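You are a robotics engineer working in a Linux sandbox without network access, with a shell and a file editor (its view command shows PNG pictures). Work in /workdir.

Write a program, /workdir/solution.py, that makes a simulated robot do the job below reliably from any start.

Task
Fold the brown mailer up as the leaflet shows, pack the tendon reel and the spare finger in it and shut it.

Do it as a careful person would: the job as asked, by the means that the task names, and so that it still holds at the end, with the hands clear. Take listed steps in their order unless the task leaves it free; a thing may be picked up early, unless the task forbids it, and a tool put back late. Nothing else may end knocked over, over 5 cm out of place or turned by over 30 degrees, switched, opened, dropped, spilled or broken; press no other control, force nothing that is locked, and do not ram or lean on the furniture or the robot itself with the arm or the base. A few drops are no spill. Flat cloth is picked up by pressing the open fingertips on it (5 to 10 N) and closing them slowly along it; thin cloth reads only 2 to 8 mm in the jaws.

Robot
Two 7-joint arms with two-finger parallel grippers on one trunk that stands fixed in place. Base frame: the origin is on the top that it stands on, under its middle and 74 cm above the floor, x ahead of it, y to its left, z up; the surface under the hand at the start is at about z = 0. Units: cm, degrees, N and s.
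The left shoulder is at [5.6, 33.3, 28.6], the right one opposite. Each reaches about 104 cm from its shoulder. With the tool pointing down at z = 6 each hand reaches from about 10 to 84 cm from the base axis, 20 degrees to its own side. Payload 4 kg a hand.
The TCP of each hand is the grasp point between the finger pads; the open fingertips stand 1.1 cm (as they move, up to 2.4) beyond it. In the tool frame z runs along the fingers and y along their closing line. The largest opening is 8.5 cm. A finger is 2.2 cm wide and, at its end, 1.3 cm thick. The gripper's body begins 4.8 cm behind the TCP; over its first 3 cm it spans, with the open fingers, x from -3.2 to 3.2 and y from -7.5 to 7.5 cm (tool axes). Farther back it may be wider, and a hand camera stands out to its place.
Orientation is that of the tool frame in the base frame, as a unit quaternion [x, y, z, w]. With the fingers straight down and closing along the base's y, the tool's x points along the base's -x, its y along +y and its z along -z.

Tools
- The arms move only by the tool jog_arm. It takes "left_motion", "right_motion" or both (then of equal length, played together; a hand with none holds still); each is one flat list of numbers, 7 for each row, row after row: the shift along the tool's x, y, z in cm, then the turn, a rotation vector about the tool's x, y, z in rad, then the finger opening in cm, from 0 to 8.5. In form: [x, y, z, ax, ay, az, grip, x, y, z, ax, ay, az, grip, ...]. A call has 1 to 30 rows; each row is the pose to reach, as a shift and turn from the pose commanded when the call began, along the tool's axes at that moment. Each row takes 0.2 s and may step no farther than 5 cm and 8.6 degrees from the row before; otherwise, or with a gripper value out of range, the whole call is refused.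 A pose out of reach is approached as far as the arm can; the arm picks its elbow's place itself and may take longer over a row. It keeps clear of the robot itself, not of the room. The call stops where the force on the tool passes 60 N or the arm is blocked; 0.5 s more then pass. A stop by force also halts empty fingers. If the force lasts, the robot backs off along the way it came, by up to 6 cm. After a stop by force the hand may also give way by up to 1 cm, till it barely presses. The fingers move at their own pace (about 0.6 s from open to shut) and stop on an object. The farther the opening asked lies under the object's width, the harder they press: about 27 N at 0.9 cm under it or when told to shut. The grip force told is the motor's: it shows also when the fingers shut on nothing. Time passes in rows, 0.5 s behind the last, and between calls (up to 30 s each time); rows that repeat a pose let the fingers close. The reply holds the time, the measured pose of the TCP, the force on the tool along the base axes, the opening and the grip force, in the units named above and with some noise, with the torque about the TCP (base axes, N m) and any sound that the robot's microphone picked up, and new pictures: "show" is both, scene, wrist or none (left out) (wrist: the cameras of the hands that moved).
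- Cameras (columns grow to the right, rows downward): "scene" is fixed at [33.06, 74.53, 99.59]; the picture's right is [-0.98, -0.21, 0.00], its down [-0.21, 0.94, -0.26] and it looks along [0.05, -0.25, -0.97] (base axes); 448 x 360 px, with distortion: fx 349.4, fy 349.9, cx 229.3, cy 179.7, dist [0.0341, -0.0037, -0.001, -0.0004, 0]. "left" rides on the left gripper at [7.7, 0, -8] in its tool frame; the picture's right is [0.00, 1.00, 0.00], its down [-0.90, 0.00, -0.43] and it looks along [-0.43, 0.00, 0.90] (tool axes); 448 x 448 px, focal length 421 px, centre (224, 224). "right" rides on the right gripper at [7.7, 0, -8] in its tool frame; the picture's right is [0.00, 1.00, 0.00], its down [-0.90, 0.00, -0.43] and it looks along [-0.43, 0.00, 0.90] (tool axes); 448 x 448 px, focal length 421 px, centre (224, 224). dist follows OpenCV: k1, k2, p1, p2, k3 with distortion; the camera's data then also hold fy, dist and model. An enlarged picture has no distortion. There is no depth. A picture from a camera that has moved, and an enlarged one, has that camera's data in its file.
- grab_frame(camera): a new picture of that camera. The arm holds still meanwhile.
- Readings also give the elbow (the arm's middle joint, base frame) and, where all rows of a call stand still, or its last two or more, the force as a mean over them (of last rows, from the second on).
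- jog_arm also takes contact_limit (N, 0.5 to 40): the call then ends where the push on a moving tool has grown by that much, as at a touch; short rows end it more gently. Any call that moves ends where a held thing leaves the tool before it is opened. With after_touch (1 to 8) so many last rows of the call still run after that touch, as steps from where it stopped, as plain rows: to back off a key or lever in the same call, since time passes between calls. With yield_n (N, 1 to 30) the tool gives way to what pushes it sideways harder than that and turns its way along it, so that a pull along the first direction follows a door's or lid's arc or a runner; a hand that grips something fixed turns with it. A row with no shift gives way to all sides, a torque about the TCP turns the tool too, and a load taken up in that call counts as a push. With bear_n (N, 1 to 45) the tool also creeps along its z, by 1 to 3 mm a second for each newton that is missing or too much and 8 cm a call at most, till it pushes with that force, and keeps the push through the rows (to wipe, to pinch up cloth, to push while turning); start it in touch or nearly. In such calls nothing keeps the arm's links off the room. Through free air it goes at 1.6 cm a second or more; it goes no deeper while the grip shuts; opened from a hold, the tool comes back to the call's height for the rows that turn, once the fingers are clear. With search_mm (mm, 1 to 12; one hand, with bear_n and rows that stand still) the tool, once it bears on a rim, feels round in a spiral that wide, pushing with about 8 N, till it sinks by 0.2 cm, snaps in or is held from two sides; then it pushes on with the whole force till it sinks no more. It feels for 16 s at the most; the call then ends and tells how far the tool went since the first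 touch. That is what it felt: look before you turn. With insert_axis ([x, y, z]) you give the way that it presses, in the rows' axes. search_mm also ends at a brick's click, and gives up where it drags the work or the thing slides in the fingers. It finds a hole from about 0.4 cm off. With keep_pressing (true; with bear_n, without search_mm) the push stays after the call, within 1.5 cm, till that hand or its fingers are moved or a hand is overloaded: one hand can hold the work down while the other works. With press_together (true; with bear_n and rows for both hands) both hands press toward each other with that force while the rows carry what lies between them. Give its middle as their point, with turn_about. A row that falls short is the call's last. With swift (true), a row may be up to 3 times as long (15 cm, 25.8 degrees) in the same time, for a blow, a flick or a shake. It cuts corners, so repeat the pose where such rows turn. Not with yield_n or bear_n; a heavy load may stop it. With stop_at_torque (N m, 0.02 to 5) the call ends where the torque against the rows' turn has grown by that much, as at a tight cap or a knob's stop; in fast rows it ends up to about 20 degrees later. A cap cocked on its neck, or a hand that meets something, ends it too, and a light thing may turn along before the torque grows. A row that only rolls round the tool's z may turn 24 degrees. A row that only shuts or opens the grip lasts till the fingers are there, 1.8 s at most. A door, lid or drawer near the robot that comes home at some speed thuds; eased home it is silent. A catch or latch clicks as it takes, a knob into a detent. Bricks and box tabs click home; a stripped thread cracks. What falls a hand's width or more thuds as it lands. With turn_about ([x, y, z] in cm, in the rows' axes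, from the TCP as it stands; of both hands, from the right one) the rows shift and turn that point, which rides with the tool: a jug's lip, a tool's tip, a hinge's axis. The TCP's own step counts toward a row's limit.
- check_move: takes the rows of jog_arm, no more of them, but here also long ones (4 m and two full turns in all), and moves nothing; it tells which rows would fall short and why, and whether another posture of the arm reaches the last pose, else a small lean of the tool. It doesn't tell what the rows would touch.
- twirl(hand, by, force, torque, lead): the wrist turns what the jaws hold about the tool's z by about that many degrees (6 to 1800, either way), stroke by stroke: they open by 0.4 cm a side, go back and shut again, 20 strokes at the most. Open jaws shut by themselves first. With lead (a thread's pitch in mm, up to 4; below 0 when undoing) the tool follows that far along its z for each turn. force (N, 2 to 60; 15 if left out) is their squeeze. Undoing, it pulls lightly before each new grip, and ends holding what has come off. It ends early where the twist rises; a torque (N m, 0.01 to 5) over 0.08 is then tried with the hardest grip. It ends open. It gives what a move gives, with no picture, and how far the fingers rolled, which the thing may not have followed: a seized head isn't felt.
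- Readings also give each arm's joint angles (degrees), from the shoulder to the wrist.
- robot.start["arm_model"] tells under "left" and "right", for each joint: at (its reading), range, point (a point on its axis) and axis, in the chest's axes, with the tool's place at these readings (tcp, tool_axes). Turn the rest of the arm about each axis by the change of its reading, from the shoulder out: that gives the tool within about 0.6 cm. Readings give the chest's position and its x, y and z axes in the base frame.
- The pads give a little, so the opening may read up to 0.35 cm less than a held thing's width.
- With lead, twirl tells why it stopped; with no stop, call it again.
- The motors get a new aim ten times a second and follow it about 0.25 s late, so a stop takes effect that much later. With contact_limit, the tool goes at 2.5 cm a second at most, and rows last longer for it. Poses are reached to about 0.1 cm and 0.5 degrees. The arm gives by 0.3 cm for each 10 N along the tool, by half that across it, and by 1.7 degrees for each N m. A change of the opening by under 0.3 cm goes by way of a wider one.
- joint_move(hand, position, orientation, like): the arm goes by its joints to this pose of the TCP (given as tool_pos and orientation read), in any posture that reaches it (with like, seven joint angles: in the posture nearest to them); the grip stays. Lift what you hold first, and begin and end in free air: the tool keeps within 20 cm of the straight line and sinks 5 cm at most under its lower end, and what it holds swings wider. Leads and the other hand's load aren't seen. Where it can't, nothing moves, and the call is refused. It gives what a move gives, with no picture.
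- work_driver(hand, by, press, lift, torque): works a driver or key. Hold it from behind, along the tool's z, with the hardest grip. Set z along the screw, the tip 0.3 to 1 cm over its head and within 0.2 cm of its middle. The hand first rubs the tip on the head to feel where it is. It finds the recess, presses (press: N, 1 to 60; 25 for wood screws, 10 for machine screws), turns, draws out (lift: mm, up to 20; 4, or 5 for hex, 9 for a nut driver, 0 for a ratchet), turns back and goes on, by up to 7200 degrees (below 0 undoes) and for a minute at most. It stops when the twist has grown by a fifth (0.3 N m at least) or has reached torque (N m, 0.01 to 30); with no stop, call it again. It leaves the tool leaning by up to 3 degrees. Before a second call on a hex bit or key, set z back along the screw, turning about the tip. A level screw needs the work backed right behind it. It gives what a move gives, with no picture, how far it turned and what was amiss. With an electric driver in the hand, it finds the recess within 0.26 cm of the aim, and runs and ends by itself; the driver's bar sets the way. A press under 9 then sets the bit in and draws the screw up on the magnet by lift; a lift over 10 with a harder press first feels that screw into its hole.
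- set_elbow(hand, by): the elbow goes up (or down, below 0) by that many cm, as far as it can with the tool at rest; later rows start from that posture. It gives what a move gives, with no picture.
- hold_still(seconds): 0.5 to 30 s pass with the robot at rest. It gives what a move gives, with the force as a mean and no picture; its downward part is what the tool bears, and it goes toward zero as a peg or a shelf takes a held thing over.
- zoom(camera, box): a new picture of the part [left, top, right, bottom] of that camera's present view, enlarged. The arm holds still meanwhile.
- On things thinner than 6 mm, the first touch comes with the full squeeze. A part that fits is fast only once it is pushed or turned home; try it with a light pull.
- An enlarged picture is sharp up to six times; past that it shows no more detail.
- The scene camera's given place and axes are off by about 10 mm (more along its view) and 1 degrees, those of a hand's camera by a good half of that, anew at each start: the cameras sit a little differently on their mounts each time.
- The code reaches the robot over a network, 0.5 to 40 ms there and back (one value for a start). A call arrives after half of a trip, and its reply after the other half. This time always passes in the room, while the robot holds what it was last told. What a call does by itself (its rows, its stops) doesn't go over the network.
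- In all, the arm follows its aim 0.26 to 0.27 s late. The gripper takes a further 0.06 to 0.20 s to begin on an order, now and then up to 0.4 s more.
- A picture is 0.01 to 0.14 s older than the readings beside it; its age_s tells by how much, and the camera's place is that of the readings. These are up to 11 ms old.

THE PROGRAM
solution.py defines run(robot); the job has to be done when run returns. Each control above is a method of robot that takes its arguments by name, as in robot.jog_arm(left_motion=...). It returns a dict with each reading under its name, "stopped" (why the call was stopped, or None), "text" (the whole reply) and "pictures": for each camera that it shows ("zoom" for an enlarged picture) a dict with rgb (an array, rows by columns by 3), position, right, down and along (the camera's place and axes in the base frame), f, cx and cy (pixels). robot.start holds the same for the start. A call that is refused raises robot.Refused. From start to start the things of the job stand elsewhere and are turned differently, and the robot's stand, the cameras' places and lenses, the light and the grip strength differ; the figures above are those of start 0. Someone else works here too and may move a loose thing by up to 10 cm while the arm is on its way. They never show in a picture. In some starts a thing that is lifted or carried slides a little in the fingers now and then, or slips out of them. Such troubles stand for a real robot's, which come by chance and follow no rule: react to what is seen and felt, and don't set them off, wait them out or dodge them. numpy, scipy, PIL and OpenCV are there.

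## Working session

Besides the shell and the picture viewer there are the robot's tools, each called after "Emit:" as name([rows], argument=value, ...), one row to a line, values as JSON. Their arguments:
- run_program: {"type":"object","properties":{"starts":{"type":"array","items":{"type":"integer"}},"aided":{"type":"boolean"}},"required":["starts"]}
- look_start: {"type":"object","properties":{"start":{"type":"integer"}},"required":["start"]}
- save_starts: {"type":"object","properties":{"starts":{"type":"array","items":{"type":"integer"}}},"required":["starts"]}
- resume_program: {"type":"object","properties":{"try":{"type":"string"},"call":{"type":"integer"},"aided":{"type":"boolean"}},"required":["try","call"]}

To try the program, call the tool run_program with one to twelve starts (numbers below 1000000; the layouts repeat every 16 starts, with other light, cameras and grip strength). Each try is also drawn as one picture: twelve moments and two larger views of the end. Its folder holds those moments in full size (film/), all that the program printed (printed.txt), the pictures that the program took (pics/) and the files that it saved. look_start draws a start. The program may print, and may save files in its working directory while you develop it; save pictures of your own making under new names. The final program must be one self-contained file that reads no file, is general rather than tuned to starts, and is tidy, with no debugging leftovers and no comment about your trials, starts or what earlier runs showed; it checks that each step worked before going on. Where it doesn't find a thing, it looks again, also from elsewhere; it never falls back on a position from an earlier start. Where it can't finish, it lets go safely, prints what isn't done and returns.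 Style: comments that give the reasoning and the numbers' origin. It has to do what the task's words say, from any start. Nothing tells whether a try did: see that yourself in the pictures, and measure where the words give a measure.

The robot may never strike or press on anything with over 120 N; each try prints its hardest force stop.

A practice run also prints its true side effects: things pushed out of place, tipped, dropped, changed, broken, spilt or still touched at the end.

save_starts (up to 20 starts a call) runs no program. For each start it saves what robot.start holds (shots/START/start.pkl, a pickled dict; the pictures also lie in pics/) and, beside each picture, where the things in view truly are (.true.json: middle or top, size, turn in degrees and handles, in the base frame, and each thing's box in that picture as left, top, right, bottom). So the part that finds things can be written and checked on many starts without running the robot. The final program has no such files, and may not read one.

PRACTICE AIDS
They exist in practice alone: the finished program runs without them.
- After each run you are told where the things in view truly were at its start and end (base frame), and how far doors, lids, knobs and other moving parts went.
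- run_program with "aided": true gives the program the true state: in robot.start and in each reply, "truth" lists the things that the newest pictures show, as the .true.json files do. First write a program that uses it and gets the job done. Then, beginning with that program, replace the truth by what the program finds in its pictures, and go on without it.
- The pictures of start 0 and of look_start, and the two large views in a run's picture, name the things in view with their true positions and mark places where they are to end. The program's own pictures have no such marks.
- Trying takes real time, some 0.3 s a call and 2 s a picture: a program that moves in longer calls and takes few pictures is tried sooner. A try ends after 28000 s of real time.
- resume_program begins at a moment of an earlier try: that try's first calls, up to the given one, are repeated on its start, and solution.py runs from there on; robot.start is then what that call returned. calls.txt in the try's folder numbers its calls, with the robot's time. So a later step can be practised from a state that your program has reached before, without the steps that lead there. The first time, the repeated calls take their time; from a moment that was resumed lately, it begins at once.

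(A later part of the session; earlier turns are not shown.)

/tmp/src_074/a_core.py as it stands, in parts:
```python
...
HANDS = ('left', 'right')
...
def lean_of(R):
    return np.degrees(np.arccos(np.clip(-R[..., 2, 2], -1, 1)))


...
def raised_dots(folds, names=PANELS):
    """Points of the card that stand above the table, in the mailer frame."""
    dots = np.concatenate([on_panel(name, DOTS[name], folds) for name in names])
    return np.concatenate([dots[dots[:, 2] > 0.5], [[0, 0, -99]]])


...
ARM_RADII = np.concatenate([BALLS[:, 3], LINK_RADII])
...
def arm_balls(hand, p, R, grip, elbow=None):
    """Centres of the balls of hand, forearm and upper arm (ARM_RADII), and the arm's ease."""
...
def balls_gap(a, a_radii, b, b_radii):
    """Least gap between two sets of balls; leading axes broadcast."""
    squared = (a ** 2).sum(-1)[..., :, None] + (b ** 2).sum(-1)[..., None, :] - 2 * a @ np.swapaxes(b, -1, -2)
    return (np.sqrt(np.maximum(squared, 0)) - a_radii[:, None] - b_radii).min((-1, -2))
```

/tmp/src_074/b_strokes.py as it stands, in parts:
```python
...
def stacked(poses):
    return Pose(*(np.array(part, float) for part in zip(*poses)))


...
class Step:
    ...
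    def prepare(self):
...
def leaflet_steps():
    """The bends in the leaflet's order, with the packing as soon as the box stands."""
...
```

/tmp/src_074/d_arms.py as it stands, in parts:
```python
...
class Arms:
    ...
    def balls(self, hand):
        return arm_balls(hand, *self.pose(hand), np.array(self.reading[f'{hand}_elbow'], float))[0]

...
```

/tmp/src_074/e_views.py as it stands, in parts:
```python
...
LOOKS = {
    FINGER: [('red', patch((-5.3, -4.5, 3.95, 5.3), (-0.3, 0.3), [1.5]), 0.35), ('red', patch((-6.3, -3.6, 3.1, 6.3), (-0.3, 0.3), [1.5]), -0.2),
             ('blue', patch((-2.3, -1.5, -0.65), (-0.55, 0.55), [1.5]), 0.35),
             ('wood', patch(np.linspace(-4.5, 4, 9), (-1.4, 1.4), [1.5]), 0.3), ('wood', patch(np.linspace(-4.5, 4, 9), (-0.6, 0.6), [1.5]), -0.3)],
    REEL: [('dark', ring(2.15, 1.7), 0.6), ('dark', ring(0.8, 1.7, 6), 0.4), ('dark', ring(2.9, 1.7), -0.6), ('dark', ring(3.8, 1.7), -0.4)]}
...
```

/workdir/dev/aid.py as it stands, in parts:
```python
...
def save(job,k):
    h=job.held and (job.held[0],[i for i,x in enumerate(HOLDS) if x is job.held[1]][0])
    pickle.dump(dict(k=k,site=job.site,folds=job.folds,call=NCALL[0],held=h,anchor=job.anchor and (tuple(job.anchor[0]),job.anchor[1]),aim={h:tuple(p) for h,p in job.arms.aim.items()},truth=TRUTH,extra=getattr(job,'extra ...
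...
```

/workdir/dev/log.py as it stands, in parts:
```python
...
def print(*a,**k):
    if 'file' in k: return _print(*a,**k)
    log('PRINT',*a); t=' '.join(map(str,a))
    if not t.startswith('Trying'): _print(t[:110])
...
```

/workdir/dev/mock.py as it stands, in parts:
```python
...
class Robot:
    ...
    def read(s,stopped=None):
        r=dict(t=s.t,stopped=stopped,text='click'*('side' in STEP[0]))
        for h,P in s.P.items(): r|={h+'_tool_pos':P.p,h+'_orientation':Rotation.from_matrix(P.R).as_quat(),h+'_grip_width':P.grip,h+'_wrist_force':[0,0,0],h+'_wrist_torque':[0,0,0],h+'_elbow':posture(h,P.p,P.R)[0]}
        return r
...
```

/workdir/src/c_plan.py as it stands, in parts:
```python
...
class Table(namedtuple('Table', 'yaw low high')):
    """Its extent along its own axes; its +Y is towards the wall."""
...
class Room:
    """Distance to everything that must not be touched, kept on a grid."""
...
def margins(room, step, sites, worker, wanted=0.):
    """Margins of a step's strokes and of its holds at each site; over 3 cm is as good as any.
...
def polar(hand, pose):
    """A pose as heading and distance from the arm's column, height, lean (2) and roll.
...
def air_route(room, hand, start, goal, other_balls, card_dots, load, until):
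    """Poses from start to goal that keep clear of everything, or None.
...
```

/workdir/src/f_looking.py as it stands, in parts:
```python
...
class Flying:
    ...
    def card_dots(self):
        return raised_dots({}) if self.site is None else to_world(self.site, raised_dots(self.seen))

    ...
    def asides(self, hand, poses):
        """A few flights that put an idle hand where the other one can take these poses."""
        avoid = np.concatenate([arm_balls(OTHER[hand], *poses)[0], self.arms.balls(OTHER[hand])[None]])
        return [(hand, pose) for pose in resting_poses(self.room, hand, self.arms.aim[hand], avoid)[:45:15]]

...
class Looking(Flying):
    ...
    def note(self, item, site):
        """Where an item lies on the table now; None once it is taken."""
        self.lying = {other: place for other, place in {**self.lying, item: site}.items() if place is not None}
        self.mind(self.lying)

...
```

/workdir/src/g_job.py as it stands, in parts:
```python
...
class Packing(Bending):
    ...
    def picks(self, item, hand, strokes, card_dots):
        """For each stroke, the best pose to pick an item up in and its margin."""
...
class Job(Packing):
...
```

```bash
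cd /workdir; ./lg runs/074_start43 11 150 | head -80; for s in 36 40; do grep -n "==" runs/074_start$s/log.txt | cut -c1-100; tail -n 1 runs/074_start$s/log.txt; done
```

```text
1346s c415 == 11 pack the tendon reel [4470s] [32.4 25.6 62.7]
1358s c419 item tendon reel [29.57 56.17 0. ] 0.97 [-0.3 0.1 -11. ]
1377s c426 glance27 prior [-0.2 0. -0.3] fit [0. 0.3 -0.5] 0.90/0.06 free 0.86 
1386s c428 touch True z 2.72 of 2.62 [0.2 0. -0.7] [0.3 0.4 1.5]
1396s c433 item tendon reel [31.5 27.33 0. ] 0.91 [-0.2 0.2 47. ]
1396s c433 in box [0.79 1.53 1.1 ] -110.0
1396s c433 == 12 pack the spare finger [4629s] [32.4 25.6 62.7]
1396s c433 TROUBLE no place where the hands can do it
1438s c439 find28 prior [-0.2 0. -0.3] err [0. 0.1 -0.1] 0.94/0.04 lwt=90(83) liw=90(96) 
1443s c441 item spare finger [46.85 53.7 -48.75] 1.00 [-0.1 0. 0.3]
1443s c441 in box [31.4 -0.16 1. ] -112.0
1443s c441 TROUBLE no place where the hands can do it
1488s c448 find29 prior [0. 0.1 -0.1] err [0. 0. -0.1] 0.94/0.04 lwt=90(83) liw=90(96) 
1493s c450 item spare finger [46.85 53.74 -48.72] 1.00 [-0.1 0.1 0.3]
1493s c450 in box [31.4 -0.16 1. ] -112.0
1493s c450 TROUBLE no place where the hands can do it
1536s c457 find30 prior [0. 0. -0.1] err [-0.1 0. -0.2] 0.93/0.04 lwt=90(83) liw=90(96) 
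1543s c460 item spare finger [46.88 53.71 -48.76] 1.00 [-0.1 0.1 0.2]
1543s c460 in box [31.4 -0.16 1. ] -112.0
1543s c460 TROUBLE no place where the hands can do it
1585s c467 find31 prior [-0.1 0. -0.2] err [-0.1 0. -0.1] 0.93/0.04 lwt=90(83) liw=90(96) 
1589s c469 item spare finger [46.88 53.69 -48.63] 1.00 [-0.1 0. 0.4]
1589s c469 in box [31.4 -0.16 1. ] -112.0
1589s c469 TROUBLE no place where the hands can do it
1632s c476 find32 prior [-0.1 0. -0.1] err [-0.1 0.1 -0.2] 0.92/0.04 lwt=90(83) liw=90(96) 
1637s c478 item spare finger [46.89 53.75 -48.78] 1.00 [-0.1 0.1 0.2]
1637s c478 in box [31.4 -0.16 1. ] -112.0
1637s c478 TROUBLE no place where the hands can do it
1680s c485 find33 prior [-0.1 0.1 -0.2] err [0. 0. -0.1] 0.93/0.04 lwt=90(83) liw=90(96) 
1685s c487 item spare finger [46.86 53.7 -48.64] 1.00 [-0.1 0. 0.4]
1685s c487 in box [31.4 -0.16 1. ] -112.0
1685s c487 TROUBLE no place where the hands can do it
1728s c494 find34 prior [0. 0. -0.1] err [-0.1 0.1 -0.2] 0.93/0.04 lwt=90(83) liw=90(96) 
1732s c496 item spare finger [46.91 53.72 -48.89] 1.00 [-0.1 0.1 0.1]
1732s c496 in box [31.4 -0.16 1. ] -112.0
1732s c496 TROUBLE no place where the hands can do it
1776s c503 find35 prior [-0.1 0.1 -0.2] err [0. 0. -0.1] 0.92/0.04 lwt=90(83) liw=90(96) 
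1781s c505 item spare finger [46.86 53.68 -48.82] 1.00 [-0.1 0. 0.2]
1781s c505 in box [31.4 -0.16 1. ] -112.0
1781s c505 TROUBLE no place where the hands can do it
1825s c512 find36 prior [0. 0. -0.1] err [-0.1 0. -0.1] 0.93/0.04 lwt=90(83) liw=90(96) 
1830s c514 item spare finger [46.89 53.69 -48.46] 1.00 [-0.1 0.1 0.5]
1830s c514 in box [31.4 -0.16 1. ] -112.0
1830s c514 TROUBLE no place where the hands can do it
1873s c521 find37 prior [-0.1 0. -0.1] err [-0.1 0. -0.2] 0.94/0.04 lwt=90(83) liw=90(96) 
1878s c523 item spare finger [46.89 53.71 -48.83] 1.00 [-0.1 0.1 0.2]
1878s c523 in box [31.4 -0.16 1. ] -112.0
1878s c523 PRINT Giving up: it failed time and again. Not done: pack the spare finger; bend the left lid wing; bend the right lid wing; bend the tuck 
1886s c526 end [5883s, cpu 562] riw=95 lwing=0 rwt=85 tf=-0 lbe=89 row=90 lid=-44 rfe=89 rbe=89 rwing=0 bw=84 fw=90 low=90 lwt=83 liw=96 lfe=89
2:  81s c46 == 0 raise the front wall [526s] [ 29.5  40.3 173. ]
8: 167s c78 == 1 raise the back wall [692s] [ 29.7  40.5 172.9]
27: 373s c130 == 2 set the back wall upright [1670s] [ 28.   42.1 166.4]
39: 531s c169 == 3 fold in the left back ear [2119s] [ 30.6  36.1 115.2]
49: 664s c201 == 4 fold in the left front ear [2510s] [ 36.8  32.6 244.6]
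52: 690s c208 == 5 fold in the right back ear [2627s] [ 36.7  32.6 244.6]
62: 814s c242 == 6 fold in the right front ear [3004s] [ 31.   41.3 114.3]
65: 851s c252 == 7 raise the right side [3175s] [ 31.   41.3 114.2]
68: 901s c268 == 8 roll in and lock the right side [3392s] [ 30.8  41.4 114.2]
82: 956s c288 == 9 raise the left side [3575s] [ 30.8  41.4 114.1]
87:1017s c308 == 10 roll in and lock the left side [3755s] [ 30.9  41.5 114. ]
103:1069s c326 == 11 pack the tendon reel [3952s] [ 30.9  41.4 114. ]
111:1152s c355 == 12 pack the spare finger [4212s] [ 30.8  41.4 113.9]
117:1193s c372 == 13 bend the left lid wing [4320s] [ 30.8  41.4 113.9]
140:1411s c442 == 14 bend the right lid wing [4888s] [37.  12.  83.9]
145:1469s c460 == 15 bend the tuck flap [5021s] [37.  12.1 83.9]
149:1508s c473 == 16 shut the lid [5108s] [37.  11.7 83.2]
1593s c508 end [5380s, cpu 248] tf=90 lfe=89 lwing=98 lwt=84 liw=96 low=90 lid=89 fw=83 lbe=90 bw=91 rwing=98 rbe=90 rfe=89 row=90 rwt=84 riw=95
2:  70s c44 == 0 raise the front wall [512s] [  21.6   45.4 -119.8]
10: 166s c77 == 1 raise the back wall [705s] [  21.8   46.2 -120.6]
30: 400s c140 == 2 set the back wall upright [1767s] [ 27.4  34.2 -90.4]
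36: 490s c164 == 3 fold in the left back ear [2047s] [ 27.6  34.1 -90.2]
41: 544s c178 == 4 fold in the left front ear [2237s] [ 27.8  34.1 -89.9]
44: 582s c189 == 5 fold in the right back ear [2402s] [ 27.6  34.1 -90.3]
54: 702s c223 == 6 fold in the right front ear [2778s] [33.5 24.9 29.9]
57: 730s c231 == 7 raise the right side [2900s] [33.5 24.9 29.9]
60: 779s c244 == 8 roll in and lock the right side [3106s] [33.3 25.1 30. ]
74: 827s c261 == 9 raise the left side [3328s] [33.4 25.1 29.9]
79: 892s c281 == 10 roll in and lock the left side [3496s] [33.3 25.  30.2]
94: 945s c301 == 11 pack the tendon reel [3670s] [33.3 25.1 30.1]
100: 998s c319 == 12 pack the spare finger [3769s] [33.3 25.1 30.1]
106:1055s c337 == 13 bend the left lid wing [3888s] [33.3 25.1 30.1]
115:1183s c369 == 14 bend the right lid wing [4289s] [27.5 13.3  0.4]
127:1292s c407 == 15 bend the tuck flap [4565s] [27.1 13.  -0.5]
131:1328s c418 == 16 shut the lid [4695s] [26.9 13.3 -0.4]
1418s c453 end [4964s, cpu 220] liw=96 lwt=83 lbe=90 lwing=98 low=90 lfe=89 bw=91 lid=89 tf=90 rwing=98 rbe=90 row=90 riw=96 rwt=83 fw=84 rfe=89
```

```bash
cd /workdir; cat > dev/st.py <<'E'
# load a state file into a Job without a robot:  j,steps=load('runs/074_start43/state12.pkl')
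import sys,glob,pickle,time
for f in sorted(glob.glob('/workdir/src/[a-g]_*.py')): exec(compile(open(f).read(),f,'exec'))
np.set_printoptions(precision=1,suppress=True,linewidth=200)
def load(path):
    D=pickle.load(open(path,'rb'))
    class R: start=D['reading']
    j=Job(R); j.room=j.arms.room=Room(Table(*D['table']),D['leaflet']); j.site,j.folds,j.seen=D['site'],D['folds'],D['seen']
    for i in LOOKS: j.note(i,D['lying'].get(i.name))
    j.packed=[i for i in LOOKS if i not in j.lying]
    return j,leaflet_steps()[D['k']:]
E
cat > /tmp/p1.py <<'E'
exec(open('/workdir/dev/st.py').read())
for path in sys.argv[1:]:
    j,steps=load(path); st=steps[0].prepare(); print(path,j.site,j.lying,j.room.table,j.room.leaflet,len(st.strokes))
    for h in HANDS:
        for dots in (j.card_dots(),raised_dots({})):
            print(h,'picks',np.array([m for _,m in j.picks(st.subject,h,st.strokes,dots)]))
        print(h,'strokes',margins(j.room,st,j.site[None],h)[0], 3*st.stroke_room, [round(lean_of(s[-1].R)) for s in st.strokes])
E
python /tmp/p1.py runs/074_start43/state12.pkl /tmp/mock/12/state12.pkl /tmp/mock/14/state12.pkl; sed -n '/^def grasp/,/^def wing/p' src/b_strokes.py
```

```text
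runs/074_start43/state12.pkl [32.4 25.6 62.7] {Item(name='spare finger', size=(11.5, 1.8, 1.9), place=(0, -2.1), camera=0, tips=0.7, yaws=(0, 180)): array([ 46.8,  53.7, -48.7])} Table(yaw=-134.75, low=array([-76.5, -26. ]), high=array([43. , 43.5])) [  47.7    7.8 -123.8] 10
left picks [-0.5 -0.7 -0.4 -0.9 -0.3 -0.5 -0.4 -0.7 -0.3 -0.9]
left picks [-0.5 -0.7 -0.4 -0.9 -0.3 -0.5 -0.4 -0.7 -0.3 -0.9]
left strokes [[ 1.4  2.9  3.  -0.2  2.1  1.4  3.   2.9  0.5  2.1]] [3.1 3.  3.  2.1 2.1 3.1 3.  3.  2.1 2.1] [0, 15, 15, 30, 30, 0, 15, 15, 30, 30]
right picks [-24.7 -28.2 -21.5 -31.8 -18.9 -24.7 -21.5 -28.2 -18.9 -31.8]
right picks [-24.7 -28.2 -21.5 -31.8 -18.9 -24.7 -21.5 -28.2 -18.9 -31.8]
right strokes [[ 3.   3.  -2.6 -0.7 -9.9 -4.7 -4.7 -4.6 -9.9 -3.9]] [3.1 3.  3.  2.1 2.1 3.1 3.  3.  2.1 2.1] [0, 15, 15, 30, 30, 0, 15, 15, 30, 30]
/tmp/mock/12/state12.pkl [  26.8   16.8 -144.3] {Item(name='spare finger', size=(11.5, 1.8, 1.9), place=(0, -2.1), camera=0, tips=0.7, yaws=(0, 180)): array([ 22.7, -23.7,   4. ])} Table(yaw=-135, low=array([-65.5, -26. ]), high=array([54.5, 44. ])) [  47.7    7.7 -130. ] 10
left picks [ 4.2  1.9  1.  -2.6 -5.8  2.1  1.9  1.  -5.8 -2.6]
left picks [ 4.2  1.9  1.  -2.6 -5.8  2.1  1.9  1.  -5.8 -2.6]
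left strokes [[-0.7  2.  -0.5 -0.2 -0.4 -0.7 -0.5  3.  -1.2  2.1]] [3.1 3.  3.  2.1 2.1 3.1 3.  3.  2.1 2.1] [0, 15, 15, 30, 30, 0, 15, 15, 30, 30]
right picks [-13.3 -11.9  -0.7 -16.5  -5.8 -13.3  -2.7 -11.9  -3.1 -16.5]
right picks [-13.3 -11.9  -0.7 -16.5  -5.8 -13.3  -2.7 -11.9  -3.1 -16.5]
right strokes [[3.  1.5 3.  1.2 2.1 3.  3.  3.  2.1 1.2]] [3.1 3.  3.  2.1 2.1 3.1 3.  3.  2.1 2.1] [0, 15, 15, 30, 30, 0, 15, 15, 30, 30]
/tmp/mock/14/state12.pkl [ 25.  -0. 279.] {Item(name='spare finger', size=(11.5, 1.8, 1.9), place=(0, -2.1), camera=0, tips=0.7, yaws=(0, 180)): array([  19.8,  -55.6, -101. ])} Table(yaw=90, low=array([-62., -31.]), high=array([58., 39.])) [-22.7 -26.1  95. ] 10
left picks [-18.6 -10.7 -26.4  -3.  -33.6 -18.6 -26.4 -10.7 -33.6  -3. ]
left picks [-18.6 -10.7 -26.4  -3.  -33.6 -18.6 -26.4 -10.7 -33.6  -3. ]
left strokes [[ 3.  -1.3  3.  -0.3  2.1 -0.5 -2.  -1.3 -2.5 -0.3]] [3.1 3.  3.  2.1 2.1 3.1 3.  3.  2.1 2.1] [0, 15, 15, 30, 30, 0, 15, 15, 30, 30]
right picks [-0.6  0.2 -5.1 -6.6 -7.1 -0.6  0.2 -3.3 -1.2 -6.6]
right picks [-0.6  0.2 -5.1 -6.6 -7.1 -0.6  0.2 -3.3 -1.2 -6.6]
right strokes [[ 3.   0.5 -0.5 -0.1 -1.2  3.  -0.5  3.  -0.   2.1]] [3.1 3.  3.  2.1 2.1 3.1 3.  3.  2.1 2.1] [0, 15, 15, 30, 30, 0, 15, 15, 30, 30]
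def grasp(item, camera, lean):
    """The hand round an item that lies at the origin, leaned about its closing line."""
    R, width = leaned(upright(camera), upright(camera)[:, 0], lean), item.size[1]
    pad = Z * (item.tips + PAD_X * abs(R[2, 0]) - 0.6 * R[2, 2])  # 0.6 up from the tips
    return Pose(pad - R[:, 2] * (tip_z(width) - 0.6), R, width)


def pack_stroke(item, folds, camera, lean):
    pose = grasp(item, camera, lean)
    return [(pose._replace(p=pose.p + (*item.place, height)), folds) for height in (10, 7.5, 4.5, OVER_FLOOR)]


def wing_stroke(name, folds, yaw, outward, forward):
```

```bash
cd /workdir; python - <<'E'
from PIL import Image
ims=[Image.open(f'shots/{s}/pics/000_scene.png').convert('RGB') for s in (11,12,13,14,0,5)]
W,H=448,360
o=Image.new('RGB',(W*3,H*2))
for k,i in enumerate(ims): o.paste(i.resize((W,H)),(k%3*W,k//3*H))
o.save('/tmp/o.png')
E
cat > /tmp/p2.py <<'E'
exec(open('/workdir/dev/st.py').read())
j,steps=load('/tmp/mock/12/state12.pkl'); st=steps[0].prepare()
pose,m=j.picks(st.subject,'left',st.strokes,j.card_dots())[1]; goal=pose._replace(p=pose.p+Z*9)
print(goal.p,polar('left',goal),polar('left',j.arms.pose('left')),polar('right',j.arms.pose('right')))
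for h,a in j.asides('right',stacked([pose])):
    rb=arm_balls('right',*a)[0]
    print(a.p,polar('right',a),balls_gap(rb,ARM_RADII,arm_balls('left',*goal)[0],ARM_RADII))
    t=time.time(); r=air_route(j.room,'right',j.arms.pose('right'),a,j.arms.balls('left'),j.card_dots(),(),time.process_time()+25); print(r and len(r),time.time()-t)
    r=air_route(j.room,'left',j.arms.pose('left'),goal,rb,j.card_dots(),(),time.process_time()+25); print(r and len(r),time.time()-t)
E
python /tmp/p2.py
```

```text
[ 22.2 -23.7  12.3] [-74.1  59.   12.3 -15.   -1.1  78.1] [ 6. 30. 34.  0. -0. 90.] [68.9 54.1 21.7  0.  -0.  51.1]
```

View /tmp/o.png

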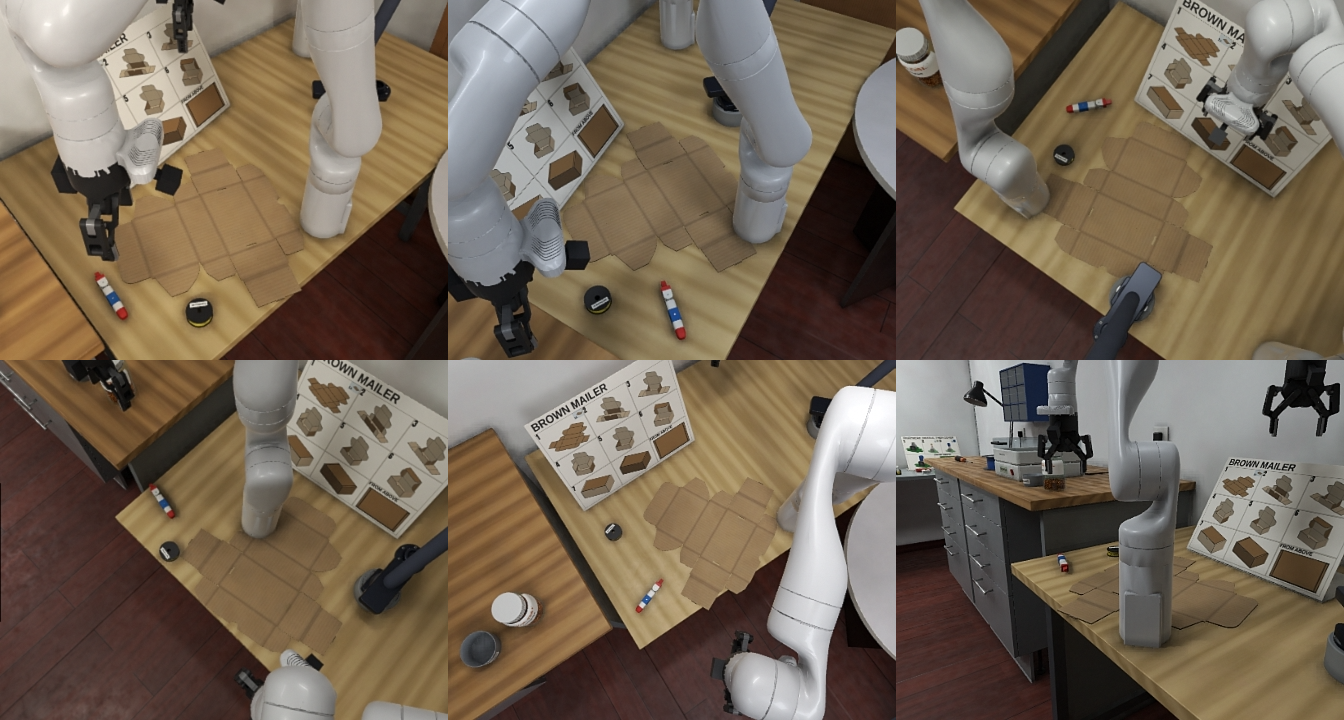

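```bash
cd /workdir; cat /tmp/jt.py; python /tmp/jt.py 2>&1 | tail -40
```

```text
import pickle,sys,glob,numpy as np
np.set_printoptions(precision=0,suppress=True,linewidth=200)
def load(r):
    f=open(r+'/moves.pkl','rb')
    while True:
        try: yield pickle.load(f)
        except Exception: return
if len(sys.argv)>2:
    for n,c,k,aim,b,a,st in load(sys.argv[1]):
        h=sys.argv[2]
        if int(sys.argv[3])<=n<=int(sys.argv[4]) and (h+'_motion' in k or k.get('hand')==h): print(n,c[:3],len(k.get(h+'_motion',[]))//7,np.array(a[h+'_tool_pos']),np.array(a[h+'_joint angles']),np.array(a[h+'_elbow']),(st or '')[:30])
else:
    for r in sorted(glob.glob('runs/07[14]_*')):
        try: L=list(load(r))
        except FileNotFoundError: continue
        if not L: continue
        o=[]
        for h in('left','right'):
            J=np.array([a[h+'_joint angles'] for n,c,k,aim,b,a,st in L]); o+=[h[0],J.min(0)[[0,1,2,4]],J.max(0)[[0,2,4]]]
        print(r[5:],*o)
071_start16 l [-107.  -24.  -47.  -54.] [17. 45. 62.] r [ 29.  12. -36. -56.] [104.  48.  61.]
071_start17 l [-108.  -15.  -48.  -60.] [33. 64. 58.] r [ 33.  12. -38. -53.] [111.  51.  35.]
071_start19 l [-87. -31. -56. -90.] [32. 52. 54.] r [ 29.   2. -41. -70.] [97. 50. 21.]
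071_start20 l [-112.  -52.  -46.  -57.] [122. 161.  43.] r [ 21.  -2. -43. -95.] [138.  58.  91.]
071_start21 l [-46. -26. -32. -54.] [85. 54. 25.] r [ 36.  16. -18. -67.] [90. 46.  3.]
071_start23 l [ -62.  -20.  -34. -100.] [24. 57. 24.] r [ 19.   9. -45. -51.] [109.  44.  34.]
071_start24 l [-96. -28. -32. -46.] [ 4. 40. 18.] r [ 33.  18. -38. -65.] [121.  61.  49.]
071_start25 l [-74. -17. -15. -57.] [ 9. 56.  6.] r [ 49.  18.  -9. -51.] [91. 50.  2.]
071_start26 l [-54. -29. -34. -45.] [23. 59. 30.] r [ 26.  18. -18. -95.] [91. 44. 22.]
071_start27 l [-93. -28. -67. -56.] [38. 58. 41.] r [ 37.  12. -32. -58.] [95. 47. 34.]
071_start30 l [ 50. -12.  -9. -35.] [115.  45.  39.] r [-69. -22. -31. -20.] [51. 33. 31.]
071_start31 l [-98. -35. -32. -40.] [17. 59. 25.] r [ 30.  18. -32. -54.] [96. 45. 59.]
074_start32 l [-95. -22. -28. -26.] [10. 44. 28.] r [ 50.  18.  -8. -38.] [100.  46.  22.]
074_start33 l [-86. -16. -18. -64.] [ 8. 40. 19.] r [ 34.  16. -42. -57.] [127.  63.  62.]
074_start34 l [-69.  -2. -26. -46.] [ 2. 35. 14.] r [ 30.  18. -34. -39.] [88. 47. 35.]
074_start35 l [-68. -22.  -7. -24.] [-17.  35.  -0.] r [ 46.  18. -11. -37.] [93. 46. 20.]
074_start36 l [-96. -71. -52. -54.] [176. 174.  68.] r [ 29. -12. -37. -66.] [124.  48.  51.]
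074_start37 l [ 2.  3. 14. -9.] [20. 39. -1.] r [ 50.  18. -10. -15.] [89. 45.  3.]
074_start38 l [-51. -21.  -2. -40.] [-2. 32.  0.] r [ 40.  18. -23. -40.] [86. 50.  2.]
074_start39 l [-112.  -35.  -40. -101.] [40. 65. 59.] r [  30.   12.  -19. -102.] [131.  59.  18.]
074_start40 l [-88. -25. -40. -62.] [35. 77. 29.] r [ 16.  -2. -41. -55.] [105.  44.  67.]
074_start41 l [-176.  -59. -175.  -87.] [ 8. 57. 53.] r [ 39.  -7. -41. -66.] [118.  55.  53.]
074_start42 l [-36.  -6.   5. -39.] [31. 44.  5.] r [ 49.  17.  -9. -46.] [100.  46.  26.]
074_start43 l [-85. -45. -41. -53.] [46. 40. 55.] r [ 36. -14. -26. -61.] [105.  55.  38.]
```

```bash
cd /workdir; ./lg runs/074_start32 0 150 | head -50; ./lg runs/074_start34 1 170 | grep -v glance | head -50
```

```text
 72s c45 survey [23.51 43.77 -108.45] [0.1 0. -0.5] Table(yaw=-135.25, low=array([-86.5, -26. ]), high=array([35.5, 43.5])) [61.4 22. -132.9] [(array(
 72s c45 == 0 raise the front wall [516s] [23.5 43.8 -108.5]
 85s c49 glance1 prior [0.1 0. -0.5] fit [0.3 -0.2 -0.6] 0.94/0.23 free 0.94 
 100s c54 stop: stopped in row 4 (right hand): the arm was blocked
 100s c54 hold right base [-1.9 5. 0.7] lean 35 g 6.22
 100s c54 bend left m 0.3 axis [-0.2 -0. 1. ] cam [0. 1. 0.] tip [-1.9 -12.2 0.2]
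 115s c61 flap slipped
 125s c66 flap slipped
 134s c71 flap slipped
 144s c76 flap slipped
 144s c76 TROUBLE the edge kept slipping off the finger
 188s c88 find2 prior [-0.1 0. -0.1] err [0.1 0. -0.6] 0.98/0.05 fw=2(0) 
 212s c92 glance3 prior [0.1 0. -0.6] fit [0.3 0. -0.2] 0.98/0.22 free 0.99 
 255s c96 stop: stopped in row 4 (right hand): the arm was blocked
 262s c99 hold right base [-1.9 5. 0.7] lean 35 g 6.63
 262s c99 bend left m 0.4 axis [-0.2 -0. 1. ] cam [0. -1. 0.] tip [-1.9 -12.2 0.2]
 281s c106 flap slipped
 290s c111 flap slipped
 309s c118 flap slipped
 328s c125 flap slipped
 328s c125 TROUBLE the edge kept slipping off the finger
 357s c137 find4 prior [-0.2 0.2 0.3] err [0.1 0.1 0. ] 0.96/0.05 fw=58(10) 
 357s c137 == 1 raise the back wall [1646s] [24.7 45.6 -109. ]
 372s c142 glance5 prior [0.1 0.1 0. ] fit [0. 0.2 -0.9] 0.83/0.05 free 0.83 
 387s c147 hold right flap [17.6 -0. 0.4] lean 20 g 6.59
 387s c147 bend left m 1.6 axis [-0. -0. 1.] cam [0. -1. 0.] tip [-3.8 27.8 0. ]
 418s c158 > start [-3.3 27.3 0.5] F [0. 1. 0.] g 0.00 33N bw=-0 lid=14 tf=1 
 421s c159 > 8 [-3.5 18.6 13.7] F [0. 1. 0.] g 0.00 33N bw=20 lid=44 tf=4 
 424s c160 > 16 [-3.7 5.2 18.4] F [0. 1. 0.] g 0.00 33N bw=56 lid=51 tf=4 
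 427s c161 > 24 [-3.9 -5.4 14.9] F [0. 0. 1.] g 0.00 33N bw=93 lid=49 tf=4 
 431s c162 > 32 [-3.9 -9.4 10.6] F [0. 0. 0.] g 0.00 34N bw=112 lid=48 tf=4 
 434s c163 > 40 [-3.7 7. 18.4] F [0. 1. 0.] g 0.00 32N bw=68 lid=29 tf=2 
 436s c164 > 48 [-3.7 15.9 21.1] F [0. 0. 0.] g 0.00 32N bw=56 lid=26 tf=2 
 462s c174 find6 prior [-0.1 0.1 -0.9] err [0.1 0.1 -0.5] 0.89/0.06 fw=51(10) bw=56(55) lid=25(26) 
 462s c174 == 2 set the back wall upright [1976s] [24.6 45.6 -108.5]
 501s c179 glance7 prior [0.1 0.1 -0.5] fit [0. 0.1 -0.8] 0.91/0.05 free 0.91 
 516s c184 hold right flap [17.6 -0. 0.4] lean 20 g 6.59
 516s c184 bend left m 1.8 axis [-0. 0.2 1. ] cam [1. 0. 0.] tip [-4. 10.3 16.4]
 578s c200 find8 prior [-0.2 0. -0.8] err [0.1 0.2 -0.2] 0.88/0.05 fw=52(10) bw=94(93) lid=-46(-46) lbe=-46(-46) rbe=-47(-46) 
 578s c200 == 3 fold in the left back ear [2330s] [24.9 45.7 -108.2]
 611s c202 item spare finger [43.07 64.75 -116.13] 1.00 [0.1 0.1 -0.1]
 611s c202 slide 10.0 [24.92 45.72 -108.2 ] [21.92 48.72 -68.2 ]
 617s c204 glance9 prior [0.1 0.2 -0.2] fit [0.2 0. -0.1] 0.72/0.44 free 0.72 
 625s c206 TROUBLE the jaws did not shut on the card
 644s c213 find10 prior [0.1 0.2 -0.2] err [0.1 0.1 -0.3] 0.91/0.05 fw=73(10) lbe=-46(-46) 
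 664s c215 item spare finger [42.97 64.65 -112.47] 0.88 [0.2 0.1 3.5]
 664s c215 slide 10.0 [24.84 45.77 -108.26] [21.84 48.77 -68.26]
 671s c217 glance11 prior [0.1 0.1 -0.3] fit [0.4 0. -0.1] 0.66/0.53 free 0.66 
 680s c219 TROUBLE the jaws did not shut on the card
 699s c226 find12 prior [0.1 0.1 -0.3] err [0.1 0.1 -0.3] 0.91/0.05 fw=72(10) lbe=-46(-46) 
 174s c81 == 1 raise the back wall [701s] [27.6 43.4 -108.1]
 203s c90 hold right flap [17.6 -0. 0.4] lean 20 g 6.73
 203s c90 bend left m 2.2 axis [-0.2 -0. 1. ] cam [0. -1. 0.] tip [-3.1 27.8 0.2]
 236s c101 > start [-2.8 27.2 0.9] F [0. 2. 1.] g 0.00 27N bw=-0 lid=15 tf=1 
 240s c102 > 8 [-2.7 18.8 14. ] F [-1. 1. 0.] g 0.00 27N bw=17 lid=45 tf=4 
 272s c103 > 16 [-3.2 5.3 18.7] F [1. 1. 0.] g 0.00 30N bw=46 lid=64 tf=4 
 275s c104 > 24 [-3.2 -5.5 15.3] F [1. 0. 0.] g 0.00 30N bw=14 lid=64 tf=4 
 278s c105 > 32 [-3. -9.4 11. ] F [0. 0. 0.] g 0.00 30N bw=14 lid=64 tf=4 
 281s c106 > 40 [-3.1 7.1 18.6] F [1. 0. 0.] g 0.00 30N bw=14 lid=28 tf=1 
 284s c107 > 48 [-2.7 16.3 21.4] F [1. 0. 0.] g 0.00 30N bw=14 lid=28 tf=1 
 308s c117 find4 prior [-0.1 0.2 -0.4] err [0.1 0.1 0.3] 0.98/0.05 bw=12(15) lid=32(27) 
 345s c128 hold right flap [17.6 -0. 0.4] lean 20 g 6.66
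 345s c128 bend left m 2.2 axis [-0.2 -0. 1. ] cam [0. 1. 0.] tip [-2.5 25.9 12.3]
 345s c128 > start [-2.6 25.8 12.5] F [0. 0. 0.] g 0.01 29N bw=15 lid=27 tf=1 
 348s c129 > 8 [-2.8 17.4 15.3] F [-1. 1. 0.] g 0.01 27N bw=27 lid=41 tf=1 
 351s c130 > 16 [-3. 4. 18.6] F [0. 0. 0.] g 0.01 30N bw=49 lid=65 tf=2 
 354s c131 > 24 [-3. -6.1 14.2] F [0. 0. -1.] g 0.01 30N bw=15 lid=65 tf=2 
 357s c132 > 32 [-2.9 -7.3 13.1] F [0. 0. 0.] g 0.01 30N bw=15 lid=65 tf=2 
 360s c133 > 40 [-3. 9.8 18.3] F [0. 0. 1.] g 0.01 30N bw=15 lid=29 tf=1 
 362s c134 > 48 [-2.9 16.6 21.3] F [0. -1. 1.] g 0.01 30N bw=15 lid=29 tf=1 
 385s c144 find6 prior [-0.1 0.2 -0.8] err [0.1 0. -0.5] 0.98/0.05 bw=15(16) lid=32(29) 
 424s c153 hold right flap [17.6 -0. 0.4] lean 20 g 6.74
 424s c153 bend left m 2.2 axis [-0.2 -0.2 1. ] cam [0. -1. -0.2] tip [-2.5 25.4 13.6]
 424s c153 > start [-1.9 25.4 13.8] F [1. 0. 0.] g 0.02 30N bw=16 lid=29 tf=1 
 427s c154 > 8 [-2.6 15.8 16.6] F [1. 1. 0.] g 0.02 28N bw=30 lid=45 tf=1 
 430s c155 > 16 [-3.1 2.7 18.7] F [0. 0. -1.] g 0.02 30N bw=16 lid=30 tf=1 
 433s c156 > 24 [-3.2 -7.8 13.3] F [-1. 0. 0.] g 0.02 30N bw=16 lid=30 tf=1 
 436s c157 > 32 [-2.9 -5.9 14.8] F [0. 1. 0.] g 0.02 30N bw=16 lid=30 tf=1 
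 440s c158 > 40 [-2.7 12.7 17.6] F [0. 0. 0.] g 0.02 30N bw=16 lid=30 tf=1 
 442s c159 > 48 [-2.9 16.5 21.6] F [0. 1. 0.] g 0.02 30N bw=16 lid=30 tf=1 
 468s c169 find8 prior [-0.1 0. -0.6] err [0.1 0.1 0.1] 0.98/0.05 bw=14(16) lid=33(30) 
 509s c180 hold right flap [17.6 -0. 0.4] lean 20 g 6.75
 509s c180 bend left m 2.2 axis [-0.2 -0.2 1. ] cam [0. 1. 0.2] tip [-2.5 25.5 13.5]
 509s c180 > start [-2.4 25.5 13.5] F [0. 0. 0.] g 0.02 30N bw=16 lid=30 tf=1 
 513s c181 > 8 [-2.8 17.8 15.5] F [0. 0. 0.] g 0.02 30N bw=27 lid=41 tf=1 
 516s c182 > 16 [-3.1 4.4 18.7] F [0. 0. 0.] g 0.02 29N bw=47 lid=66 tf=2 
 519s c183 > 24 [-3. -6.1 14.3] F [0. 1. 1.] g 0.02 30N bw=16 lid=66 tf=2 
 522s c184 > 32 [-3. -7.3 13.2] F [0. 0. 1.] g 0.02 30N bw=16 lid=66 tf=2 
 526s c185 > 40 [-2.8 10.2 18.4] F [0. 0. 0.] g 0.02 30N bw=16 lid=30 tf=1 
 528s c186 > 48 [-2.6 16.9 21.5] F [0. 1. 0.] g 0.02 30N bw=16 lid=30 tf=1 
 552s c196 find10 prior [0. 0.1 0.2] err [0. 0. -0.1] 0.98/0.05 bw=16(17) lid=32(30) 
 584s c205 hold right flap [17.6 -0. 0.4] lean 20 g 6.76
 584s c205 bend left m 1.6 axis [-0. -0. 1.] cam [0. 1. 0.] tip [-3.8 24.8 13.4]
 584s c205 > start [-3.6 24.9 13.2] F [0. 0. 0.] g 0.00 30N bw=17 lid=30 tf=1 
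 588s c206 > 8 [-4.1 15.3 15.9] F [0. 0. 1.] g 0.00 30N bw=30 lid=45 tf=1 
 591s c207 > 16 [-4. 2.7 18.4] F [0. 1. 1.] g 0.00 30N bw=43 lid=70 tf=3 
 594s c208 > 24 [-3.7 -7.3 12.8] F [-1. 0. -1.] g 0.00 30N bw=16 lid=70 tf=3 
 597s c209 > 32 [-3.9 -5.7 14.4] F [0. 1. -1.] g 0.00 30N bw=16 lid=70 tf=3 
 601s c210 > 40 [-3.6 12.5 17.3] F [0. -1. 0.] g 0.00 30N bw=16 lid=32 tf=1 
 604s c211 > 48 [-4.2 16.7 20.9] F [0. 0. 0.] g 0.00 30N bw=16 lid=32 tf=1 
```

```bash
cd /workdir; for r in runs/07[14]_*; do awk -v r=$r '/== 0 /{f=1} /== 1 /{f=0} f&&/slide|slipped|blocked|bend/{print r, $0}' $r/log.txt; done | cut -c1-130 | head -50; for r in runs/07[14]_*; do awk -v r=$r '/== 7 /{f=1} /== 8 /{f=0} f&&/find/{print r, $0}' $r/log.txt; done | cut -c1-170; sed -n '/^def fit_card/,/^def edge_score/p' src/e_views.py | head -80
```

```text
runs/071_start16  115s c66    stop: stopped in row 4 (right hand): the arm was blocked; the commanded pose is now the measured one
runs/071_start16  117s c68   bend left m 0.3 axis [-0.2 -0.   1. ] cam [0. 1. 0.] tip [ -1.9 -12.2   0.2]
runs/071_start16  122s c73   flap slipped
runs/071_start16  136s c80   flap slipped
runs/071_start16  149s c87   flap slipped
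runs/071_start16  162s c94   flap slipped
runs/071_start16  213s c118    stop: stopped in row 4 (right hand): the arm was blocked; the commanded pose is now the measured on
runs/071_start16  216s c120   bend left m 0.4 axis [-0.2 -0.   1. ] cam [ 0. -1.  0.] tip [ -1.9 -12.2   0.2]
runs/071_start17   90s c55   bend left m 1.3 axis [-0.5 -0.   0.9] cam [ 0. -1.  0.] tip [  3.2 -12.2   0.3]
runs/071_start19   96s c56   bend left m 1.3 axis [-0.5  0.2  0.9] cam [ 0.  -1.   0.2] tip [  3.2 -12.2   0.5]
runs/071_start20   86s c54   bend left m 1.7 axis [-0.2 -0.   1. ] cam [ 0. -1.  0.] tip [  3.3 -12.2   0.2]
runs/071_start21   89s c55   bend left m 1.4 axis [-0. -0.  1.] cam [ 0. -1.  0.] tip [ -5.5 -12.2   0. ]
runs/071_start23   90s c55    stop: stopped in row 4 (right hand): the arm was blocked; the commanded pose is now the measured one
runs/071_start23   90s c55   bend left m 3.0 axis [-0.2 -0.   1. ] cam [ 0. -1.  0.] tip [ -4.8 -12.2   0.2]
runs/071_start24   83s c54    stop: stopped in row 4 (right hand): the arm was blocked; the commanded pose is now the measured one
runs/071_start24   86s c56   bend left m 2.3 axis [-0.2 -0.   1. ] cam [ 0. -1.  0.] tip [ -4.8 -12.2   0.2]
runs/071_start25   88s c54   bend left m 3.0 axis [-0.2 -0.   1. ] cam [ 0. -1.  0.] tip [ -4.8 -12.2   0.2]
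runs/071_start26   88s c55    stop: stopped in row 4 (right hand): the arm was blocked; the commanded pose is now the measured one
runs/071_start26   88s c55   bend left m 3.0 axis [-0.2 -0.   1. ] cam [ 0. -1.  0.] tip [ -4.8 -12.2   0.2]
runs/071_start27   84s c53   bend right m 2.4 axis [ 0.5 -0.   0.9] cam [ 0.  1. -0.] tip [  4.9 -12.2   0.3]
runs/071_start27   98s c61   flap slipped
runs/071_start30  102s c56   bend right m 0.4 axis [ 0.2 -0.   1. ] cam [ 0. -1. -0.] tip [  4.8 -12.2   0.2]
runs/071_start31   95s c57   bend left m 2.1 axis [-0.5 -0.   0.9] cam [ 0. -1.  0.] tip [  3.2 -12.2   0.3]
runs/074_start32  100s c54    stop: stopped in row 4 (right hand): the arm was blocked; the commanded pose is now the measured one
runs/074_start32  100s c54   bend left m 0.3 axis [-0.2 -0.   1. ] cam [0. 1. 0.] tip [ -1.9 -12.2   0.2]
runs/074_start32  115s c61   flap slipped
runs/074_start32  125s c66   flap slipped
runs/074_start32  134s c71   flap slipped
runs/074_start32  144s c76   flap slipped
runs/074_start32  255s c96    stop: stopped in row 4 (right hand): the arm was blocked; the commanded pose is now the measured one
runs/074_start32  262s c99   bend left m 0.4 axis [-0.2 -0.   1. ] cam [ 0. -1.  0.] tip [ -1.9 -12.2   0.2]
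runs/074_start32  281s c106   flap slipped
runs/074_start32  290s c111   flap slipped
runs/074_start32  309s c118   flap slipped
runs/074_start32  328s c125   flap slipped
runs/074_start33  112s c56   bend left m 1.4 axis [-0.5 -0.   0.9] cam [ 0. -1.  0.] tip [  3.2 -12.2   0.3]
runs/074_start34  112s c58   bend left m 2.1 axis [-0.5 -0.   0.9] cam [ 0. -1.  0.] tip [  3.2 -12.2   0.3]
runs/074_start35  103s c55   bend left m 1.3 axis [-0.5  0.2  0.9] cam [ 0.   1.  -0.2] tip [  3.2 -12.2   0.5]
runs/074_start36  108s c56   bend left m 1.6 axis [-0.2 -0.   1. ] cam [ 0. -1.  0.] tip [  3.3 -12.2   0.2]
runs/074_start38   99s c52   bend right m 1.3 axis [0.5 0.2 0.9] cam [ 0.   1.  -0.2] tip [  4.9 -12.2   0.5]
runs/074_start38  123s c61   flap slipped
runs/074_start39  106s c55    stop: stopped in row 4 (right hand): the arm was blocked; the commanded pose is now the measured one
runs/074_start39  110s c57   bend left m 3.0 axis [-0.2 -0.   1. ] cam [ 0. -1.  0.] tip [ -4.8 -12.2   0.2]
runs/074_start40   98s c54    stop: stopped in row 4 (right hand): the arm was blocked; the commanded pose is now the measured one
runs/074_start40   98s c54   bend left m 2.4 axis [-0.2 -0.   1. ] cam [ 0. -1.  0.] tip [ -4.8 -12.2   0.2]
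runs/074_start41  106s c55   bend left m 3.0 axis [-0.2 -0.   1. ] cam [ 0. -1.  0.] tip [ -4.8 -12.2   0.2]
runs/074_start42  109s c57    stop: stopped in row 4 (right hand): the arm was blocked; the commanded pose is now the measured one
runs/074_start42  109s c57   bend left m 3.0 axis [-0.2 -0.   1. ] cam [ 0. -1.  0.] tip [ -4.8 -12.2   0.2]
runs/074_start43  110s c56   bend right m 2.3 axis [ 0.5 -0.   0.9] cam [ 0.  1. -0.] tip [  4.9 -12.2   0.3]
runs/074_start43  130s c64   flap slipped
runs/071_start16  891s c290   find20 prior [ 0.  -0.1 -0.3] err [ 0.  -0.1 -0.1] 0.98/0.05 row=43(41) rwt=15(25) riw=11(5) 
runs/071_start17  772s c223   find17 prior [0.2 0.  0.3] err [-0.1  0.   0.5] 0.97/0.05 row=43(41) rwt=18(26) riw=11(5) 
runs/071_start19  752s c226   find17 prior [ 0.4  0.  -0.3] err [ 0.1  0.  -0.4] 0.98/0.05 row=43(41) rwt=19(28) riw=12(5) 
runs/071_start20  765s c240   find18 prior [0.  0.  0.5] err [0.  0.1 0.7] 0.98/0.06 row=43(40) rwt=17(29) riw=12(4) 
runs/071_start23  818s c244   find19 prior [ 0.2 -0.1  0.2] err [-0.1 -0.1  0.1] 0.99/0.05 row=41(41) rwt=18(24) riw=10(4) 
runs/071_start24  809s c237   find19 prior [ 0.1 -0.1  0.3] err [0.1 0.  0.6] 0.98/0.04  
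runs/071_start24  873s c256   find21 prior [ 0.1  0.  -0.3] err [ 0.1  0.  -0.2] 0.98/0.05 row=43(41) rwt=19(28) riw=12(4) 
runs/071_start27  864s c252   find19 prior [-0.1  0.  -0.1] err [-0.1  0.1 -0.1] 0.99/0.05 row=36(37) rwt=19(12) riw=13(21) 
runs/074_start33  786s c238   find18 prior [ 0.2 -0.1  0.3] err [0.  0.1 0.2] 0.97/0.04  
runs/074_start33  854s c259   find20 prior [-0.2  0.   0.4] err [-0.1  0.1  0.7] 0.98/0.05 row=44(42) rwt=17(24) riw=10(5) 
runs/074_start36  901s c268   find21 prior [-0.2 -0.1  0.2] err [ 0.  -0.1  0.2] 0.97/0.05 row=43(41) rwt=18(27) riw=11(4) 
runs/074_start39  753s c237   find17 prior [0.1 0.  0. ] err [ 0.1 -0.2  0.1] 0.96/0.05 rbe=78(84) row=42(40) rwt=19(28) riw=12(5) 
runs/074_start40  779s c244   find17 prior [-0.1  0.   0. ] err [-0.1  0.   0. ] 0.99/0.05 row=44(41) rwt=15(26) riw=10(3) 
runs/074_start41  749s c235   find16 prior [ 0.3  0.  -0.5] err [ 0.1  0.  -0.1] 0.99/0.05 row=42(39) rwt=16(27) riw=11(4) 
runs/074_start43 1163s c356   find21 prior [-0.2 -0.1  0.5] err [0.  0.  0.5] 0.99/0.05 row=40(40) rwt=19(24) riw=12(5) 
def fit_card(views, site, folds, reach=1.5, calibrate=False, panels=PANELS):
    """Move the model so that its edges lie on those in the pictures.

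    The unknowns are the site, the bent creases' angles and, to calibrate, the cameras' mounts.
    The site is first searched on a grid within `reach`; then all are drawn to the nearest edges,
    with a pull that narrows from round to round.  `share` is that of the model's edges that
    were found, and `doubt` how unsure the site's x and y remain.
    """
    folds = {**folds, **locked(folds)}
    bent = [name for name in panels if folds.get(name) and name not in locked(folds)]
    lenses = list(dict.fromkeys(view.lens for view in views)) if calibrate else []
    doubts = np.concatenate([[3, 3, 6], [5.] * len(bent), *[MOUNT_DOUBT] * len(lenses)])
    first = np.concatenate([site, [folds[name] for name in bent], *[np.zeros(6)] * len(lenses)])
    values, offsets = first.copy(), np.arange(-45, 46)

    def state(values):
        for lens, error in zip(lenses, values[3 + len(bent):].reshape(-1, 6)):
            lens.error = error
        return values[:3], {**folds, **dict(zip(bent, values[3:]))}

    def measure():
        """Edge profiles, and by how many pixels each unknown moves each edge across itself."""
        moved = []
        for step in np.eye(len(values)) * 0.05:
            site, now = state(values + step)
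            points = to_world(site, next(card_edges(now, panels)))
            moved.append([view.pixels(points) for view in views])
        site, now = state(values)
        points, further, shows = card_edges(now, panels)
        profiles, slopes = [np.zeros((0, len(offsets)))], [np.zeros((0, len(values)))]
        for view, there in zip(views, np.swapaxes(moved, 0, 1)):
            seen = shows & in_sight(view, site, now, points)
            if seen.any():
                here, ahead = to_world(site, points[seen]), to_world(site, further[seen])
                profile, across = edge_profiles(view, here, ahead, offsets[-1])
                profiles.append(profile)
                slopes.append(((there[:, seen] - view.pixels(here)) * across).sum(-1).T / 0.05)
        return np.concatenate(profiles), np.concatenate(slopes)

    profiles, slopes = measure()
    if len(profiles) < 20:
        return Fit(site, folds, 0., 9.)
    # Edges that hang on unsure angles count for little in the search: their profiles are smeared.
    smear = np.hypot(norm(slopes[:, 3:] * doubts[3:]), 2)
    blurred = np.array([ndimage.gaussian_filter1d(row - row.mean(), width, mode='constant') for row, width in zip(profiles, smear)])
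    steps = np.arange(-reach, reach + 0.1, 0.25)
    grid = np.array(list(itertools.product(steps, steps, steps[::2] * 3)))
    index = np.clip((grid @ slopes[:, :3].T).round().astype(int) - offsets[0], 0, len(offsets) - 1)
    values[:3] += grid[blurred[np.arange(len(blurred)), index].sum(1).argmax()]

    for widths in ((1, 0.8, 0.6), (0.45, 0.3, 0.2), (0.1, 0.05, 0, 0)):
        (profiles, slopes), change = measure(), np.zeros(len(values))
        for width in np.repeat(widths, 3):
            spread = np.hypot(width * norm(slopes[:, 3:] * doubts[3:]), 1.5 + 2 * width)
            pull = profiles ** 2 * np.exp(-0.5 * ((offsets - (slopes @ change)[:, None]) / spread[:, None]) ** 2)
            found = pull.sum(1) / (pull.sum(1) + 0.15)
            # Neighbouring points err alike, so that each is worth a tenth of a measurement.
            weighted = slopes.T * found / spread ** 2 * 0.1
            covariance = np.linalg.inv(weighted @ slopes + np.diag(doubts ** -2.))
            change = covariance @ (weighted @ (pull @ offsets / (pull.sum(1) + 1e-9)) + (first - values) / doubts ** 2)
        values += change
    return Fit(*state(values), float((found > 0.5).mean()), float(np.sqrt(np.linalg.eigvalsh(covariance[:2, :2]).max())))


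def family(names):
    """These panels and all that hang on them."""
    found = []
    for name, panel in PANELS.items():
        if name in names or panel.parent in found:
            found.append(name)
    return found


def edge_score(views, site, folds, panels):
```

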